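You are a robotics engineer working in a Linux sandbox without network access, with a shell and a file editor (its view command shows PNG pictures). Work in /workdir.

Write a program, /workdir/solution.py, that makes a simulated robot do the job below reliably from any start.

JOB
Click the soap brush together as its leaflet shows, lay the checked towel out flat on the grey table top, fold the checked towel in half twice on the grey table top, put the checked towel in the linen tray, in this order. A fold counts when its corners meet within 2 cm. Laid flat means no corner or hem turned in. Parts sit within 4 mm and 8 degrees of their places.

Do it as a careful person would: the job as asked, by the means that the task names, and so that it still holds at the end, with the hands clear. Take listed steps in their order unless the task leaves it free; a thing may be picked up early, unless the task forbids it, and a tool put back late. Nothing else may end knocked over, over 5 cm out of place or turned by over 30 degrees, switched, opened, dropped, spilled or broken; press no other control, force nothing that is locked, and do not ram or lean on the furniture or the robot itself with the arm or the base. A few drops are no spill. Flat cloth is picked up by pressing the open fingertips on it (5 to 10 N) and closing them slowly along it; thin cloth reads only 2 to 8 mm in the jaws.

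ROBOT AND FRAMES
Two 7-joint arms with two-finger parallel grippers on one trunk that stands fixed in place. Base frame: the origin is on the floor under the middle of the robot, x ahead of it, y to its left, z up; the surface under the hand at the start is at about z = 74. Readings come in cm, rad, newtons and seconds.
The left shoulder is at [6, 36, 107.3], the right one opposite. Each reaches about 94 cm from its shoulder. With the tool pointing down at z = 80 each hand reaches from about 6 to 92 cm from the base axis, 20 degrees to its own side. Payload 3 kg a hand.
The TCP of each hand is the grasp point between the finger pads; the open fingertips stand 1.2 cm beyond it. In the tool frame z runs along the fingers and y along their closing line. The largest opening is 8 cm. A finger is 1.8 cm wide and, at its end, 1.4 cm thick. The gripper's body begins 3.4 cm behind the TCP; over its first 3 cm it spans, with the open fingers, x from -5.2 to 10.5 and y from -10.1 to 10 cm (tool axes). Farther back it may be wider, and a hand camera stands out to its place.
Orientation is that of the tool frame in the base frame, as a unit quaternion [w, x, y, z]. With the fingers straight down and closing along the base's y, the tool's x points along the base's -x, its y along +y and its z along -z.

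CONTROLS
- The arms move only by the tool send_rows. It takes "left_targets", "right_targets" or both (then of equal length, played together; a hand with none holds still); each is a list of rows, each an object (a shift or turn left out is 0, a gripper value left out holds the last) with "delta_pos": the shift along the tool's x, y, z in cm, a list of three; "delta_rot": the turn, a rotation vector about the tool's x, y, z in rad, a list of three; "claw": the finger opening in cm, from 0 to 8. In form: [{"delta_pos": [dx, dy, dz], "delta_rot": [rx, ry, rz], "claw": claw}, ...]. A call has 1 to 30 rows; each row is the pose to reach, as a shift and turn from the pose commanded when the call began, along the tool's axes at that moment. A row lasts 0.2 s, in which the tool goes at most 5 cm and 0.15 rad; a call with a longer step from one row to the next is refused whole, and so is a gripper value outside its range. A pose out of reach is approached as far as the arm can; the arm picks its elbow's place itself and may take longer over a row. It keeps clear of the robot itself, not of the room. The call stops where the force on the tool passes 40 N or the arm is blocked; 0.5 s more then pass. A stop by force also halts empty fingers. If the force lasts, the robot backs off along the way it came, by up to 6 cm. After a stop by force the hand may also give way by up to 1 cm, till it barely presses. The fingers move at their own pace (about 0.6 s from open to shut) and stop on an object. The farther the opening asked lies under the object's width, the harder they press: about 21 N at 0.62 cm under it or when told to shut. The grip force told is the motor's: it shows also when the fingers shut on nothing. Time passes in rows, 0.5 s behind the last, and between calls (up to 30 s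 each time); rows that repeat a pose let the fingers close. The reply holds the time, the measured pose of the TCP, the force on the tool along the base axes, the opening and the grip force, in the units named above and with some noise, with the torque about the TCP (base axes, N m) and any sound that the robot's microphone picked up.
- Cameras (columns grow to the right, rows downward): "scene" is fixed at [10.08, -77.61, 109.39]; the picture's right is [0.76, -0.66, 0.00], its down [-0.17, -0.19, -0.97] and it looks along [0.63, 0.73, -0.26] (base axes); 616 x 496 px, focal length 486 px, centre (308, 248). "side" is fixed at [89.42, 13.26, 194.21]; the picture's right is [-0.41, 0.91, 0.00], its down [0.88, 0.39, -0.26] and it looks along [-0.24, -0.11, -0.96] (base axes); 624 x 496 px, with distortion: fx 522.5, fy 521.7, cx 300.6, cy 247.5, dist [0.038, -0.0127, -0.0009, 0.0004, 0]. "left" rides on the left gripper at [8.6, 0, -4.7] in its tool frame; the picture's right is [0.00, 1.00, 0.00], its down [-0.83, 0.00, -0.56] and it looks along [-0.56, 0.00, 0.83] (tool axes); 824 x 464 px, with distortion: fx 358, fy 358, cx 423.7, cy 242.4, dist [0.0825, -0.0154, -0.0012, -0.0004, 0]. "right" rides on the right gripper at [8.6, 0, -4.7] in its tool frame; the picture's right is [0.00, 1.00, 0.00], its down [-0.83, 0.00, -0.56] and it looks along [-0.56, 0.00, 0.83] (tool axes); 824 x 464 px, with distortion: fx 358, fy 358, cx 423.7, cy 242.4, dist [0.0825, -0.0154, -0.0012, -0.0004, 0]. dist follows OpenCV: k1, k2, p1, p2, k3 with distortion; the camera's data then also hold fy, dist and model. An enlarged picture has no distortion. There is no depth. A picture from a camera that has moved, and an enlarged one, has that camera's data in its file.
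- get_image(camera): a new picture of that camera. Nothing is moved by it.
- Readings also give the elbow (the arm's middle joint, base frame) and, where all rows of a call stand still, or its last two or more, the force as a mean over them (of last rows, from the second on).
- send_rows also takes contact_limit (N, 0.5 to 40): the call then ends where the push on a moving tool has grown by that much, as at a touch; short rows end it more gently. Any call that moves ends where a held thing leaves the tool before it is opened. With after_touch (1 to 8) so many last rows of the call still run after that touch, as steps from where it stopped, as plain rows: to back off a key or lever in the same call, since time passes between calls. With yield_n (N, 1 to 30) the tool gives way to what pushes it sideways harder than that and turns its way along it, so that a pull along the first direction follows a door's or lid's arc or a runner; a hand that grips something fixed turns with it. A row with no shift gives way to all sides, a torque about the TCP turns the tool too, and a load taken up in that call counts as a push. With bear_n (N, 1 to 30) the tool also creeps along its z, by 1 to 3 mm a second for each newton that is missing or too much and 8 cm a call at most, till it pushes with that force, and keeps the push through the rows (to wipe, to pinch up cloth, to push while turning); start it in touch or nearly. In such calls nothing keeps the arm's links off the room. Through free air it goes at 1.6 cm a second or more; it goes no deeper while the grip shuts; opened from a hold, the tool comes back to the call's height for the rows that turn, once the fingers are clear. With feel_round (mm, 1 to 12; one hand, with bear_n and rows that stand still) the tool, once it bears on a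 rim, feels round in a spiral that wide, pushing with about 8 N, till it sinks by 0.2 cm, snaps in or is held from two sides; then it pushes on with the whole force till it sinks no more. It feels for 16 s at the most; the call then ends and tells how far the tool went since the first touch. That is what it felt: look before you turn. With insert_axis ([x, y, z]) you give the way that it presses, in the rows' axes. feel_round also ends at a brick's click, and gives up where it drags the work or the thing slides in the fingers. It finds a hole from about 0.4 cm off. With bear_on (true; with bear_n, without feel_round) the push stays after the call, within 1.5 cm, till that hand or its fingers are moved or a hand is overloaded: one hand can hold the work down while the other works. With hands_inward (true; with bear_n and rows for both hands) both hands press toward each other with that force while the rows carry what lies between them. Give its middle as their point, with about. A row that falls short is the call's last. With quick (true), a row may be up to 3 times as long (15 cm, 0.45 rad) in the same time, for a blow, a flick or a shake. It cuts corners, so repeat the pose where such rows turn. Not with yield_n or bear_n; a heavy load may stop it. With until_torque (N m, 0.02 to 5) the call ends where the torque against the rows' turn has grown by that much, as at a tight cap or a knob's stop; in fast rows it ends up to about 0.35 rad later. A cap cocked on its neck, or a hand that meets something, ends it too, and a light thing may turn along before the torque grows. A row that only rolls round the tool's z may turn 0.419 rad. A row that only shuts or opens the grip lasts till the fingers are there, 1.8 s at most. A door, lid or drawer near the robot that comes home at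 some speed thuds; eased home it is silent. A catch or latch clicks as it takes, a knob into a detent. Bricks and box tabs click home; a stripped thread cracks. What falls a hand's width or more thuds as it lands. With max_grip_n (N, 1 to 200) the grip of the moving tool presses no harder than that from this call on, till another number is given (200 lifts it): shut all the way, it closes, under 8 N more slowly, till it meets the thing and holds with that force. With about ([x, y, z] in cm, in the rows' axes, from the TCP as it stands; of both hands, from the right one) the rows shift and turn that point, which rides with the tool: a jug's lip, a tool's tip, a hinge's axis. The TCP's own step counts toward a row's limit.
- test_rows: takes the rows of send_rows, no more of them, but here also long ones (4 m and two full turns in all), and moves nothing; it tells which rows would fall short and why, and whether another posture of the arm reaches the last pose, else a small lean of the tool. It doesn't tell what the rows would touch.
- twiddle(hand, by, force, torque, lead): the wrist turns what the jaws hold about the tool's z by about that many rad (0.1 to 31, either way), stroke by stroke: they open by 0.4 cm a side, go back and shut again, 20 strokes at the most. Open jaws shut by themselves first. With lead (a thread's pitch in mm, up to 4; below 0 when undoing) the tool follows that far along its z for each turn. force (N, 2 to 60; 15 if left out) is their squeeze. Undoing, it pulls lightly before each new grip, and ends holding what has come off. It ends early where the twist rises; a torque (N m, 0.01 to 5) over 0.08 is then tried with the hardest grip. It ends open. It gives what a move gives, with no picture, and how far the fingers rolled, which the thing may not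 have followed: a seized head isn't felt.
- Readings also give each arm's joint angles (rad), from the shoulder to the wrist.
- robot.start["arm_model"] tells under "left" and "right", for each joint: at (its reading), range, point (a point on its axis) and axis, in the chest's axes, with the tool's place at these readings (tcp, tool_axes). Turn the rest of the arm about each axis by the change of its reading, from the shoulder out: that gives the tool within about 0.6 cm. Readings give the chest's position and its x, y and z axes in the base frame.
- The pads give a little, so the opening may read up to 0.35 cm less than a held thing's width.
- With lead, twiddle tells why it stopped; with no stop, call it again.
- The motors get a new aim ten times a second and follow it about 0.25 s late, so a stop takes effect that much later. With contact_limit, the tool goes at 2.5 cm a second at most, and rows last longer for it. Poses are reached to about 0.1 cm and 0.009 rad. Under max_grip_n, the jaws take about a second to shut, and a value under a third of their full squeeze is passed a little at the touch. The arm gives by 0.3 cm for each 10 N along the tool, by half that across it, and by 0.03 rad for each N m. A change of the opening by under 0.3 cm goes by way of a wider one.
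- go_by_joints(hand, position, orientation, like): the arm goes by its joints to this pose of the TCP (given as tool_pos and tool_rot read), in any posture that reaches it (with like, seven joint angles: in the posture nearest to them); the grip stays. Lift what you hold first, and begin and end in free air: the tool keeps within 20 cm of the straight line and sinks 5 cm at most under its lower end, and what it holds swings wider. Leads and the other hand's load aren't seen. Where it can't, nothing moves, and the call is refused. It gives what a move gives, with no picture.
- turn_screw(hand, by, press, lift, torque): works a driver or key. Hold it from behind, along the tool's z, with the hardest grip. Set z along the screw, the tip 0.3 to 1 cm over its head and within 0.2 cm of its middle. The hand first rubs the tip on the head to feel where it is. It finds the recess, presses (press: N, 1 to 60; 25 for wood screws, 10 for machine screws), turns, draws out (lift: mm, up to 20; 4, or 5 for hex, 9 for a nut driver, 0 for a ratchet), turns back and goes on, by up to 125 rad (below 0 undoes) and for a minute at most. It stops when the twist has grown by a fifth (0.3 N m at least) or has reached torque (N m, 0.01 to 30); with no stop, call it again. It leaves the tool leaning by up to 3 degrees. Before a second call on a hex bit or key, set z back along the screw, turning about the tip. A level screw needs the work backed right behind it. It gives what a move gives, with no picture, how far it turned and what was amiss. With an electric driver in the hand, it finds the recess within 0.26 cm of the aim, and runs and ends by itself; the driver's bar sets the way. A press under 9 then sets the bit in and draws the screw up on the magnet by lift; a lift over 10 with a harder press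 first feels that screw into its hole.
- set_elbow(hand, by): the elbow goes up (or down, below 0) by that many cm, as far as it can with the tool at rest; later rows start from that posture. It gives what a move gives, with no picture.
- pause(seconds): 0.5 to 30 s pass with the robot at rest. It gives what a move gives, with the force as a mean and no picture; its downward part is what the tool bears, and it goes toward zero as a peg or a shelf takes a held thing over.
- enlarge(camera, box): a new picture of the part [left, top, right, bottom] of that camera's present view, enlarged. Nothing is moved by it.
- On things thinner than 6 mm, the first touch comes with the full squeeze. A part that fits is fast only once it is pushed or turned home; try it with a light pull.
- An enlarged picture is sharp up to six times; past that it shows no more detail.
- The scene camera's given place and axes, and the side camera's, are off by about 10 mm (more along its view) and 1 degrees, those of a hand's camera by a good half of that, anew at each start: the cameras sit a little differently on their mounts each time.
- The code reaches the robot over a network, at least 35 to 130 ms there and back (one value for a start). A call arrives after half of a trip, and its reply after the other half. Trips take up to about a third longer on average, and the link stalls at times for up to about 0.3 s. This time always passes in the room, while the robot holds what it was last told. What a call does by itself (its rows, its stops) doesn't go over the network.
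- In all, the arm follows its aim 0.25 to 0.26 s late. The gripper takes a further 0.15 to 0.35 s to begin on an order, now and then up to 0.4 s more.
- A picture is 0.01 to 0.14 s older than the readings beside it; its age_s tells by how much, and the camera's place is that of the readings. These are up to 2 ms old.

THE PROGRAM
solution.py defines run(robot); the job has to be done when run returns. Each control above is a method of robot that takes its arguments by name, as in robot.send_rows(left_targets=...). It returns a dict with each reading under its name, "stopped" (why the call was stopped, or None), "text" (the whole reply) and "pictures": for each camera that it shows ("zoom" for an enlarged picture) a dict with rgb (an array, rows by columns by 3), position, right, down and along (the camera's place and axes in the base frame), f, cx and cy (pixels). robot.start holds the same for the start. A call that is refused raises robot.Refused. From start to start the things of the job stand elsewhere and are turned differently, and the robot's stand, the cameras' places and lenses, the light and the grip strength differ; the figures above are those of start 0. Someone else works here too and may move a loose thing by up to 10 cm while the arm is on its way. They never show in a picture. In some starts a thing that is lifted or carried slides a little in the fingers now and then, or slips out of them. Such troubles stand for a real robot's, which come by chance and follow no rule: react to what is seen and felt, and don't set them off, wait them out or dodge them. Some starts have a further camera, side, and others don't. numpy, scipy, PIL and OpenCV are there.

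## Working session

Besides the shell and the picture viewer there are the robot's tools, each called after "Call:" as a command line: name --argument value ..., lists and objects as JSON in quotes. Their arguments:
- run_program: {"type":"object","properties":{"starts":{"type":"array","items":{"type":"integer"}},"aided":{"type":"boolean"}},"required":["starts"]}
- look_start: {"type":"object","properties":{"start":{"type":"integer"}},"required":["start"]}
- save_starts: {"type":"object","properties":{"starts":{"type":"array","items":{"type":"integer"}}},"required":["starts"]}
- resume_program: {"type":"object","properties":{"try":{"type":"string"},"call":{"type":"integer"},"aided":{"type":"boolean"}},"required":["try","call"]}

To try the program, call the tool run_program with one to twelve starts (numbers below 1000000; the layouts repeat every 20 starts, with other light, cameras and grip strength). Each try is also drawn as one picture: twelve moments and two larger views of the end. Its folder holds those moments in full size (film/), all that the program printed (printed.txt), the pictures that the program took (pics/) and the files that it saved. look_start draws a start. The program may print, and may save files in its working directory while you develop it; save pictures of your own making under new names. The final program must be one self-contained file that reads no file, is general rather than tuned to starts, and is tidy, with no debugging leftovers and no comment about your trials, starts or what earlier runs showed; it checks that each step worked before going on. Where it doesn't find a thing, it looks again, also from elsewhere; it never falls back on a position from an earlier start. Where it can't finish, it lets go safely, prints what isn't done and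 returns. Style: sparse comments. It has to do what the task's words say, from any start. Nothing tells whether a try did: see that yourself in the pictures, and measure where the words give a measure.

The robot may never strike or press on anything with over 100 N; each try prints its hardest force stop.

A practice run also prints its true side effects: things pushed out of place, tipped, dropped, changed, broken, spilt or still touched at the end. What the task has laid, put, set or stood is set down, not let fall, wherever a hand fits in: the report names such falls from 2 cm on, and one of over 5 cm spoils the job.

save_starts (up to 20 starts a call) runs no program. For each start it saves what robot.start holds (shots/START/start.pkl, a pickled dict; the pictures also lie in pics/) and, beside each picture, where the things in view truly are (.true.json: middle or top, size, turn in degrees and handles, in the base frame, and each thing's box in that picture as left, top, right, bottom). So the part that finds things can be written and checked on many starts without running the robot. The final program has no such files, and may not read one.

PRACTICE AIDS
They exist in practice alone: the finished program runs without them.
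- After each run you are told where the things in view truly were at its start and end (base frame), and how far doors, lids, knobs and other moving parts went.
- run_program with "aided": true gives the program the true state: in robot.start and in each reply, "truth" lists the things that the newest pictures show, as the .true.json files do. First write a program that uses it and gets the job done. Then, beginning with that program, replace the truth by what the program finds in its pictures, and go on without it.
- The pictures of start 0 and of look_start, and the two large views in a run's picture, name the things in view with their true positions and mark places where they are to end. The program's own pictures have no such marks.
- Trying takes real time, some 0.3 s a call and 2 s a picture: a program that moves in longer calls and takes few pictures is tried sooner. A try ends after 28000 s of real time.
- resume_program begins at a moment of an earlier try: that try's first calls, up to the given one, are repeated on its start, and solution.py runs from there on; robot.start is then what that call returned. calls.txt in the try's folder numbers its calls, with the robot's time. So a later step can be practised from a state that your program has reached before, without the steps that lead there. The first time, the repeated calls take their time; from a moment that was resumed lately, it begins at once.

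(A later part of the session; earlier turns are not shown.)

Call:
run_program --starts '[132,134,136,138,139,140,142,143,145,147,150,151]' --aided true

```text
start 132: the program ran to its end; ended at 592 s after 332 calls; force stops 0; side effects: none; picture: runs/172_start132/film.png
truly, at the start (base frame, cm): brush dish middle [61.7, 17.0, 75.0], turned -73.0 degrees; bristle head middle [41.1, 31.3, 76.1], turned 17.0 degrees; brush seal middle [61.0, 30.9, 74.9], turned -119.0 degrees; soap chamber middle [49.0, 22.4, 76.2], turned 15.0 degrees; push top middle [38.1, 16.8, 74.9], turned -37.0 degrees; checked towel middle [52.1, -12.5, 76.0], its own corners [[48.8, -0.5, 74.1], [56.5, -8.1, 74.1], [57.7, -10.4, 74.1], [43.0, -16.4, 76.5]], 22% lying open; grey table top top [62.7, -9.8, 74.0], turned -90.0 degrees; linen tray top [51.4, -40.1, 74.6], turned -82.0 degrees; ring rest middle [61.0, 30.9, 74.3], turned -119.0 degrees; soap brush leaflet middle [82.7, 6.7, 87.3], turned -90.0 degrees; linen tray middle [51.4, -40.1, 75.4], turned -82.0 degrees
truly, at the end (base frame, cm): brush dish middle [50.8, 33.2, 75.0], turned -76.0 degrees; bristle head middle [50.7, 33.4, 76.9], turned 16.0 degrees; brush seal middle [50.7, 33.4, 77.9], turned -164.0 degrees; soap chamber middle [50.7, 33.4, 80.4], turned 12.0 degrees; push top middle [50.7, 33.4, 82.9], turned -37.0 degrees; checked towel middle [47.0, -2.4, 74.4], its own corners [[35.7, 5.1, 74.2], [37.0, 6.2, 74.1], [36.2, 6.3, 74.4], [36.3, 6.6, 74.2]], 26% lying open; grey table top top [62.7, -9.8, 74.0], turned -90.0 degrees; linen tray top [51.4, -40.1, 74.6], turned -82.0 degrees; ring rest middle [61.0, 30.8, 74.3], turned -119.0 degrees; soap brush leaflet middle [82.7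, 6.7, 87.3], turned -90.0 degrees
truly, parts that move: door lever turns from 0 (shut) to 40 (open) degrees: -0 at the start, -0 to -0 on the way, -0 at the end

start 134: the program ran to its end; ended at 685 s after 350 calls; force stops 0; side effects: none; picture: runs/172_start134/film.png
truly, at the start (base frame, cm): brush dish middle [61.7, 20.5, 75.0], turned -95.0 degrees; bristle head middle [71.4, 17.2, 76.1], turned -105.0 degrees; brush seal middle [74.2, 35.4, 74.9], turned -91.0 degrees; soap chamber middle [51.3, 5.6, 76.2], turned 163.0 degrees; push top middle [47.4, 13.2, 74.9], turned -37.0 degrees; checked towel middle [65.8, -6.9, 76.0], its own corners [[58.6, 2.8, 74.1], [68.3, -2.5, 74.1], [71.8, -4.0, 74.7], [56.8, -15.8, 74.2]], 21% lying open; grey table top top [67.8, -9.8, 74.0], turned -90.0 degrees; linen tray top [63.1, -42.5, 74.6], turned -80.0 degrees; linen tray middle [63.1, -42.5, 75.4], turned -80.0 degrees; ring rest middle [74.2, 35.4, 74.3], turned -91.0 degrees
truly, at the end (base frame, cm): brush dish middle [55.6, 33.1, 75.0], turned -93.0 degrees; bristle head middle [55.6, 33.4, 76.9], turned -104.0 degrees; brush seal middle [55.7, 33.3, 77.9], turned -93.0 degrees; soap chamber middle [55.6, 33.4, 80.4], turned 163.0 degrees; push top middle [55.6, 33.4, 82.9], turned -36.0 degrees; checked towel middle [52.2, -2.0, 74.5], its own corners [[41.6, 7.4, 74.5], [41.8, 7.2, 74.1], [41.4, 6.4, 74.1], [43.0, 7.2, 74.1]], 25% lying open; grey table top top [67.8, -9.8, 74.0], turned -90.0 degrees; linen tray top [63.1, -42.5, 74.6], turned -80.0 degrees; ring rest middle [74.2, 35.3, 74.3], turned -91.0 degrees
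truly, parts that move: door lever turns from 0 (shut) to 40 (open) degrees: -0 at the start, -0 to -0 on the way, -0 at the end

start 136: the program ran to its end; ended at 572 s after 299 calls; force stops 0; side effects: check towel is still touched; picture: runs/172_start136/film.png
truly, at the start (base frame, cm): brush dish middle [70.4, 36.5, 75.0], turned -102.0 degrees; bristle head middle [57.2, 30.4, 76.1], turned -48.0 degrees; brush seal middle [81.8, 43.0, 74.9], turned -111.0 degrees; soap chamber middle [70.4, 25.1, 76.2], turned 56.0 degrees; push top middle [51.4, 44.2, 74.9], turned -26.0 degrees; checked towel middle [67.7, -0.6, 75.9], its own corners [[59.9, 7.8, 74.1], [69.4, 3.6, 74.1], [71.4, 5.4, 74.1], [60.2, -8.5, 75.6]], 21% lying open; grey table top top [77.7, 5.2, 74.0], turned -90.0 degrees; linen tray top [69.7, -29.5, 74.6], turned -95.0 degrees; linen tray middle [69.7, -29.5, 75.4], turned -95.0 degrees
truly, at the end (base frame, cm): brush dish middle [65.6, 48.1, 75.0], turned -107.0 degrees; bristle head middle [65.5, 48.2, 76.9], turned -46.0 degrees; brush seal middle [65.5, 48.1, 77.9], turned -99.0 degrees; soap chamber middle [65.5, 48.2, 80.4], turned -1.0 degrees; push top middle [65.5, 48.2, 82.9], turned -26.0 degrees; checked towel middle [53.9, -0.9, 103.4], its own corners [[56.8, -4.8, 76.6], [60.2, -1.5, 87.2], [54.8, -0.7, 134.5], [59.7, -1.2, 102.9]], 9% lying open; grey table top top [77.7, 5.2, 74.0], turned -90.0 degrees; linen tray top [69.7, -29.5, 74.6], turned -95.0 degrees; linen tray middle [69.7, -29.5, 75.4], turned -95.0 degrees

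start 138: the program ran to its end; ended at 592 s after 322 calls; force stops 0; side effects: check towel is still touched; picture: runs/172_start138/film.png
truly, at the start (base frame, cm): brush dish middle [52.1, 2.8, 75.0], turned -83.0 degrees; bristle head middle [59.0, 19.9, 76.1], turned 75.0 degrees; brush seal middle [71.7, 26.4, 74.9], turned -64.0 degrees; soap chamber middle [63.2, 30.1, 76.2], turned -175.0 degrees; push top middle [66.4, 6.6, 74.9], turned -170.0 degrees; checked towel middle [63.3, -15.4, 75.9], its own corners [[59.7, -3.3, 74.1], [68.0, -9.9, 74.1], [67.4, -11.2, 74.4], [53.1, -27.9, 74.1]], 22% lying open; grey table top top [72.8, -14.8, 74.0], turned -90.0 degrees; linen tray top [73.7, -50.2, 74.6], turned -87.0 degrees; ring rest middle [71.7, 26.4, 74.3], turned -64.0 degrees; linen tray middle [73.7, -50.2, 75.4], turned -87.0 degrees
truly, at the end (base frame, cm): brush dish middle [60.7, 28.3, 75.0], turned -83.0 degrees; bristle head middle [60.8, 28.2, 76.9], turned 75.0 degrees; brush seal middle [60.8, 28.1, 77.9], turned -74.0 degrees; soap chamber middle [60.8, 28.2, 80.4], turned -175.0 degrees; push top middle [60.8, 28.2, 82.9], turned -147.0 degrees; checked towel middle [47.5, -12.9, 109.8], its own corners [[48.7, -12.2, 133.0], [50.2, -9.7, 122.6], [43.8, -15.0, 84.1], [43.2, -5.0, 90.4]], 8% lying open; grey table top top [72.8, -14.8, 74.0], turned -90.0 degrees; linen tray top [73.7, -50.2, 74.6], turned -87.0 degrees; linen tray middle [73.7, -50.2, 75.4], turned -87.0 degrees

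start 139: the program ran to its end; ended at 584 s after 303 calls; force stops 0; side effects: check towel is still touched; picture: runs/172_start139/film.png
truly, at the start (base frame, cm): brush dish middle [82.0, 11.7, 75.0], turned 114.0 degrees; bristle head middle [58.4, 31.6, 76.1], turned -90.0 degrees; brush seal middle [83.3, 28.8, 74.9], turned -125.0 degrees; soap chamber middle [70.7, 13.5, 76.2], turned 113.0 degrees; push top middle [62.0, 24.0, 74.9], turned 41.0 degrees; checked towel middle [72.6, -1.7, 75.9], its own corners [[69.1, 10.2, 74.1], [76.8, 2.4, 74.1], [79.7, -0.7, 74.1], [63.7, -15.9, 74.1]], 24% lying open; grey table top top [82.8, -4.8, 74.0], turned -90.0 degrees; linen tray top [73.9, -39.5, 74.6], turned -94.0 degrees; ring rest middle [83.3, 28.8, 74.3], turned -125.0 degrees; linen tray middle [73.9, -39.5, 75.4], turned -94.0 degrees
truly, at the end (base frame, cm): brush dish middle [70.6, 38.2, 75.0], turned 116.0 degrees; bristle head middle [70.8, 38.2, 76.9], turned -101.0 degrees; brush seal middle [70.7, 38.3, 77.9], turned -122.0 degrees; soap chamber middle [70.8, 38.2, 80.4], turned 56.0 degrees; push top middle [70.8, 38.2, 82.9], turned 42.0 degrees; checked towel middle [62.8, 7.4, 121.7], its own corners [[58.2, 9.3, 134.4], [58.3, 9.1, 134.4], [59.4, 8.6, 134.4], [59.7, 8.6, 134.1]], 8% lying open; grey table top top [82.8, -4.8, 74.0], turned -90.0 degrees; linen tray top [73.9, -39.5, 74.6], turned -94.0 degrees; ring rest middle [83.3, 29.0, 74.3], turned -125.0 degrees

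start 140: the program ran to its end; ended at 588 s after 294 calls; force stops 0; side effects: check towel is still touched; picture: runs/172_start140/film.png
truly, at the start (base frame, cm): brush dish middle [67.5, 29.7, 75.0], turned 58.0 degrees; bristle head middle [55.7, 48.4, 76.1], turned 150.0 degrees; brush seal middle [65.6, 45.6, 74.9], turned -81.0 degrees; soap chamber middle [46.5, 46.3, 76.2], turned 35.0 degrees; push top middle [47.4, 16.8, 74.9], turned 119.0 degrees; checked towel middle [63.9, 3.9, 75.8], its own corners [[53.0, 9.6, 74.1], [64.1, 10.3, 74.2], [66.4, 9.8, 74.1], [68.1, -10.3, 74.1]], 23% lying open; grey table top top [72.7, 5.2, 74.0], turned -90.0 degrees; linen tray top [72.1, -29.3, 74.6], turned -92.0 degrees; linen tray middle [72.1, -29.3, 75.4], turned -92.0 degrees; ring rest middle [65.6, 45.6, 74.3], turned -81.0 degrees
truly, at the end (base frame, cm): brush dish middle [56.0, 48.1, 75.0], turned 60.0 degrees; bristle head middle [56.2, 48.2, 76.9], turned 150.0 degrees; brush seal middle [56.1, 48.2, 77.9], turned -78.0 degrees; soap chamber middle [56.2, 48.2, 80.4], turned 35.0 degrees; push top middle [56.2, 48.2, 82.9], turned 118.0 degrees; checked towel middle [48.5, 0.1, 103.6], its own corners [[43.9, 2.3, 77.1], [47.6, 7.7, 87.7], [50.9, -0.5, 134.5], [51.6, 2.8, 104.7]], 8% lying open; grey table top top [72.7, 5.2, 74.0], turned -90.0 degrees; linen tray top [72.1, -29.3, 74.6], turned -92.0 degrees; linen tray middle [72.1, -29.3, 75.4], turned -92.0 degrees

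start 142: the program ran to its end; ended at 631 s after 326 calls; force stops 0; side effects: none; picture: runs/172_start142/film.png
truly, at the start (base frame, cm): brush dish middle [65.2, 19.0, 75.0], turned -92.0 degrees; bristle head middle [49.6, 15.4, 76.1], turned -178.0 degrees; brush seal middle [81.3, 17.8, 74.9], turned -103.0 degrees; soap chamber middle [58.8, 31.2, 76.2], turned 134.0 degrees; push top middle [61.4, 8.7, 74.9], turned -126.0 degrees; checked towel middle [67.7, -12.1, 75.8], its own corners [[58.0, -3.6, 74.1], [68.7, -5.6, 74.1], [69.9, -6.7, 74.2], [68.6, -23.1, 74.1]], 24% lying open; grey table top top [77.8, -9.8, 74.0], turned -90.0 degrees; linen tray top [72.2, -39.8, 74.6], turned -83.0 degrees; ring rest middle [81.3, 17.8, 74.3], turned -103.0 degrees; linen tray middle [72.2, -39.8, 75.4], turned -83.0 degrees
truly, at the end (base frame, cm): brush dish middle [65.8, 33.6, 75.0], turned -89.0 degrees; bristle head middle [65.7, 33.8, 76.9], turned -178.0 degrees; brush seal middle [65.8, 33.8, 77.9], turned -87.0 degrees; soap chamber middle [65.7, 33.8, 80.4], turned 142.0 degrees; push top middle [65.7, 33.8, 82.9], turned 173.0 degrees; checked towel middle [70.8, -7.3, 74.6], its own corners [[81.1, 21.3, 74.9], [66.2, -7.9, 74.4], [50.4, -28.0, 75.0], [82.8, -23.3, 75.1]], 44% lying open; grey table top top [77.8, -9.8, 74.0], turned -90.0 degrees; linen tray top [72.2, -39.8, 74.6], turned -83.0 degrees; ring rest middle [82.6, 18.1, 74.3], turned -97.0 degrees

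start 143: the program ran to its end; ended at 585 s after 311 calls; force stops 0; side effects: check towel is still touched; picture: runs/172_start143/film.png
truly, at the start (base frame, cm): brush dish middle [68.2, 29.2, 75.0], turned 172.0 degrees; bristle head middle [59.6, 41.7, 76.1], turned -32.0 degrees; brush seal middle [71.5, 46.1, 74.9], turned -111.0 degrees; soap chamber middle [47.5, 40.1, 76.2], turned -72.0 degrees; push top middle [52.8, 49.6, 74.9], turned -116.0 degrees; checked towel middle [66.0, 1.5, 76.1], its own corners [[64.7, 13.4, 74.1], [71.3, 5.0, 74.1], [73.6, 4.2, 74.1], [61.0, -8.5, 74.1]], 20% lying open; grey table top top [72.7, 5.2, 74.0], turned -90.0 degrees; linen tray top [66.1, -27.4, 74.6], turned -89.0 degrees; ring rest middle [71.5, 46.1, 74.3], turned -111.0 degrees; linen tray middle [66.1, -27.4, 75.4], turned -89.0 degrees
truly, at the end (base frame, cm): brush dish middle [60.3, 48.5, 75.0], turned 166.0 degrees; bristle head middle [60.4, 48.3, 76.9], turned -25.0 degrees; brush seal middle [60.4, 48.3, 77.9], turned -111.0 degrees; soap chamber middle [60.4, 48.3, 80.4], turned -73.0 degrees; push top middle [60.4, 48.3, 82.9], turned -116.0 degrees; checked towel middle [50.4, 1.8, 120.5], its own corners [[46.4, 6.4, 124.9], [44.9, 4.6, 123.3], [44.1, 3.6, 124.6], [46.3, -0.7, 118.5]], 7% lying open; grey table top top [72.7, 5.2, 74.0], turned -90.0 degrees; linen tray top [66.1, -27.4, 74.6], turned -89.0 degrees; linen tray middle [66.1, -27.4, 75.4], turned -89.0 degrees

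start 145: the program ran to its end; ended at 672 s after 333 calls; force stops 0; side effects: none; picture: runs/172_start145/film.png
truly, at the start (base frame, cm): brush dish middle [61.5, 17.7, 75.0], turned 159.0 degrees; bristle head middle [50.2, 21.5, 76.1], turned 52.0 degrees; brush seal middle [67.0, 28.6, 74.9], turned -81.0 degrees; soap chamber middle [55.0, 32.7, 76.2], turned 15.0 degrees; push top middle [47.0, 30.4, 74.9], turned 92.0 degrees; checked towel middle [62.7, -11.6, 75.9], its own corners [[57.5, -0.4, 74.1], [66.8, -5.5, 74.1], [69.7, -9.0, 75.5], [54.5, -26.4, 74.1]], 26% lying open; grey table top top [67.8, -9.8, 74.0], turned -90.0 degrees; linen tray top [59.5, -42.8, 74.6], turned -85.0 degrees; linen tray middle [59.5, -42.8, 75.4], turned -85.0 degrees; ring rest middle [67.0, 28.6, 74.3], turned -81.0 degrees; soap brush leaflet middle [85.5, 11.1, 87.3], turned -86.0 degrees
truly, at the end (base frame, cm): brush dish middle [55.7, 33.3, 75.0], turned 154.0 degrees; bristle head middle [55.7, 33.1, 76.9], turned 53.0 degrees; brush seal middle [55.7, 33.1, 77.9], turned -101.0 degrees; soap chamber middle [55.7, 33.1, 80.4], turned 19.0 degrees; push top middle [55.7, 33.1, 82.9], turned 96.0 degrees; checked towel middle [46.4, -4.2, 74.2], its own corners [[38.9, -28.0, 74.3], [39.0, -28.0, 74.1], [39.2, 19.8, 74.1], [38.8, 19.2, 74.5]], 50% lying open; grey table top top [67.8, -9.8, 74.0], turned -90.0 degrees; linen tray top [59.5, -42.8, 74.6], turned -85.0 degrees; ring rest middle [66.9, 28.7, 74.3], turned -80.0 degrees
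truly, parts that move: door lever turns from 0 (shut) to 40 (open) degrees: -0 at the start, -0 to -0 on the way, -0 at the end

start 147: the program ran to its end; ended at 605 s after 317 calls; force stops 0; side effects: none; picture: runs/172_start147/film.png
truly, at the start (base frame, cm): brush dish middle [74.1, 18.9, 75.0], turned -115.0 degrees; bristle head middle [67.2, 31.6, 76.1], turned 54.0 degrees; brush seal middle [69.2, 41.2, 74.9], turned -70.0 degrees; soap chamber middle [56.0, 25.5, 76.2], turned 154.0 degrees; push top middle [46.1, 40.2, 74.9], turned -130.0 degrees; checked towel middle [67.2, -0.8, 75.9], its own corners [[64.6, 11.1, 74.1], [71.6, 3.0, 74.2], [73.4, 2.3, 74.1], [58.5, -7.0, 74.1]], 21% lying open; grey table top top [72.7, 0.2, 74.0], turned -90.0 degrees; linen tray top [62.2, -29.9, 74.6], turned -85.0 degrees; linen tray middle [62.2, -29.9, 75.4], turned -85.0 degrees; ring rest middle [69.2, 41.2, 74.3], turned -70.0 degrees; soap brush leaflet middle [93.4, 20.2, 87.3], turned -90.0 degrees
truly, at the end (base frame, cm): brush dish middle [59.0, 43.3, 75.0], turned -120.0 degrees; bristle head middle [58.9, 43.2, 76.9], turned 53.0 degrees; brush seal middle [58.9, 43.2, 77.9], turned -117.0 degrees; soap chamber middle [58.9, 43.2, 80.4], turned 153.0 degrees; push top middle [58.9, 43.2, 82.9], turned -131.0 degrees; checked towel middle [63.3, -30.1, 74.9], its own corners [[51.5, -22.6, 75.0], [51.4, -22.8, 74.9], [51.2, -23.8, 74.9], [51.5, -22.9, 74.8]], 26% lying open; grey table top top [72.7, 0.2, 74.0], turned -90.0 degrees; linen tray top [62.2, -29.9, 74.6], turned -85.0 degrees; linen tray middle [62.2, -29.9, 75.4], turned -85.0 degrees; ring rest middle [69.2, 41.2, 74.3], turned -70.0 degrees

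start 150: the program ran to its end; ended at 635 s after 320 calls; force stops 0; side effects: none; picture: runs/172_start150/film.png
truly, at the start (base frame, cm): brush dish middle [52.5, 22.1, 75.0], turned -77.0 degrees; bristle head middle [60.2, 7.0, 76.1], turned -24.0 degrees; brush seal middle [62.1, 33.2, 74.9], turned -78.0 degrees; soap chamber middle [38.2, 12.2, 76.2], turned 28.0 degrees; push top middle [34.7, 24.3, 74.9], turned 58.0 degrees; checked towel middle [55.9, -7.8, 76.0], its own corners [[52.2, 2.9, 74.1], [59.6, -4.5, 74.2], [62.4, -5.7, 74.1], [44.7, -15.4, 74.5]], 21% lying open; grey table top top [62.7, -9.8, 74.0], turned -90.0 degrees; linen tray top [53.2, -42.1, 74.6], turned -87.0 degrees; ring rest middle [62.1, 33.2, 74.3], turned -78.0 degrees; linen tray middle [53.2, -42.1, 75.4], turned -87.0 degrees; soap brush leaflet middle [79.9, 11.9, 87.3], turned -88.0 degrees
truly, at the end (base frame, cm): brush dish middle [50.6, 33.0, 75.0], turned -81.0 degrees; bristle head middle [50.5, 33.0, 76.9], turned -67.0 degrees; brush seal middle [50.5, 33.0, 77.9], turned -72.0 degrees; soap chamber middle [50.5, 33.0, 80.4], turned 29.0 degrees; push top middle [50.5, 33.0, 82.9], turned 59.0 degrees; checked towel middle [46.7, -2.0, 74.5], its own corners [[35.9, 7.6, 74.6], [36.6, 7.6, 74.1], [36.0, 6.3, 74.2], [37.2, 6.6, 74.1]], 26% lying open; grey table top top [62.7, -9.8, 74.0], turned -90.0 degrees; linen tray top [53.2, -42.1, 74.6], turned -87.0 degrees; ring rest middle [62.1, 33.1, 74.3], turned -78.0 degrees; soap brush leaflet middle [79.9, 11.9, 87.3], turned -88.0 degrees
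truly, parts that move: door lever turns from 0 (shut) to 40 (open) degrees: -0 at the start, -0 to -0 on the way, -0 at the end

start 151: the program ran to its end; ended at 630 s after 337 calls; force stops 0; side effects: check towel is still touched; picture: runs/172_start151/film.png
truly, at the start (base frame, cm): brush dish middle [62.4, 49.7, 75.0], turned 35.0 degrees; bristle head middle [50.2, 36.5, 76.1], turned -31.0 degrees; brush seal middle [81.9, 43.9, 74.9], turned -75.0 degrees; soap chamber middle [62.7, 24.0, 76.2], turned -55.0 degrees; push top middle [58.0, 32.4, 74.9], turned 65.0 degrees; checked towel middle [64.7, 3.2, 75.9], its own corners [[60.0, 15.0, 74.1], [68.7, 9.0, 74.1], [71.5, 7.4, 74.1], [55.9, -5.2, 74.1]], 22% lying open; grey table top top [77.7, 5.2, 74.0], turned -90.0 degrees; linen tray top [72.5, -24.0, 74.6], turned -93.0 degrees; linen tray middle [72.5, -24.0, 75.4], turned -93.0 degrees; soap brush leaflet middle [96.1, 14.8, 87.3], turned -89.0 degrees
truly, at the end (base frame, cm): brush dish middle [65.1, 48.9, 75.0], turned 36.0 degrees; bristle head middle [65.0, 48.7, 76.9], turned -31.0 degrees; brush seal middle [65.0, 48.7, 77.9], turned -74.0 degrees; soap chamber middle [65.0, 48.7, 80.4], turned -56.0 degrees; push top middle [65.0, 48.7, 82.9], turned 65.0 degrees; checked towel middle [54.1, 3.4, 107.9], its own corners [[49.6, 5.1, 86.5], [55.5, 5.2, 82.7], [55.8, 2.3, 112.3], [53.0, 0.4, 123.9]], 12% lying open; grey table top top [77.7, 5.2, 74.0], turned -90.0 degrees; linen tray top [72.5, -24.0, 74.6], turned -93.0 degrees; linen tray middle [72.5, -24.0, 75.4], turned -93.0 degrees
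```

```bash
cd /workdir; python3 seq.py 172
```

```text
== 172_start132 1286 | @110 o.22 ; U+m+U+m+U+m+U+m+U+m+U+m+!no two corners could b@217 a.16 b2.7 ; U@291 S0 a1.01 b0.4 d-0.1 ; @302 S1 ; @329 S2 sp1.7
== 172_start134 1331 | @110 o.21 ; U@209 o.93 d3.7 ; TO@236 a1.01 b0.8 d0.1 ; sm@243 a1.01 b1.1 d0.3 ; sk@249 a1.02 b1.1 d0.3 ; TO@277 a.91 b0.3 d3.5 ; TO@304 S0 a1.02 b0.3 d-0.1 ; @315 S1 ; @344 S2 sp1.8
== 172_start136 1157 | @111 a.22 b4.1 ; U@185 S0 a1.01 b0.2 d-0.3 ; TO@211 S0 a1.02 b0.4 d-0.5 ; @222 S1 ; @250 S2 sp2.1 ; @267 sp1.7
== 172_start138 1274 | @111 o.22 ; U+m+U+m+U+m+U+m+U+m+U+m+!no two corners could b@219 a.14 b2.5 ; U@288 o.86 d12.4
== 172_start139 1176 | @110 o.24 ; U@223 a1.00 b0.9 d0.5 ; TO@248 S0 a1.02 b0.5 d-0.5 ; @259 S1 ; @287 sp1.5
== 172_start140 1149 | @110 o.23 ; U@184 S0 a.99 b0.5 d0.6 ; TO@210 S0 a1.01 b0.4 d-0.6 ; @221 S1 ; @249 S2 sp2.2 ; @264 sp2.9
== 172_start142 1261 | @121 o.24 ; U@245 a.93 b0.4 d6.3 ; U@322 o.44
== 172_start143 1182 | !the head was missed@118 o.2 ; U+m+U@256 S0 a1.00 b0.3 d0.0 ; @267 S1 ; @295 sp2.0
== 172_start145 1322 | @111 o.26 ; U+m+U@292 S0 a1.00 b0.3 d0.1 ; TO@318 S0 a1.01 b0.3 d0.1 ; @329 S1
== 172_start147 1245 | @111 a.22 b2.3 ; U@185 S0 a1.01 b0.4 d-0.3 ; sm@192 S0 a1.01 b0.6 d-0.2 ; sm@199 S0 a1.01 b0.6 d-0.0 ; U@258 S0 a1.01 b0.3 d-0.4 ; @269 S1 ; @297 S2 sp1.4 ; @312 S2 sp1.2
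== 172_start150 1259 | @114 o.21 ; U+m+U@252 a.98 b1.9 d4.0 ; TO@277 S0 a1.00 b0.4 d0.3 ; @288 S1 ; @315 sp1.7
== 172_start151 1204 | @136 a.22 b4.4 ; U@209 S0 a1.01 b0.4 d-0.2 ; @216 S0 a1.01 b0.3 d-0.4 ; TO@242 S0 a1.02 b0.3 d-0.4 ; @253 S1 ; @281 sp2.4 ; U+!the hand fell short of@325 o.29
```

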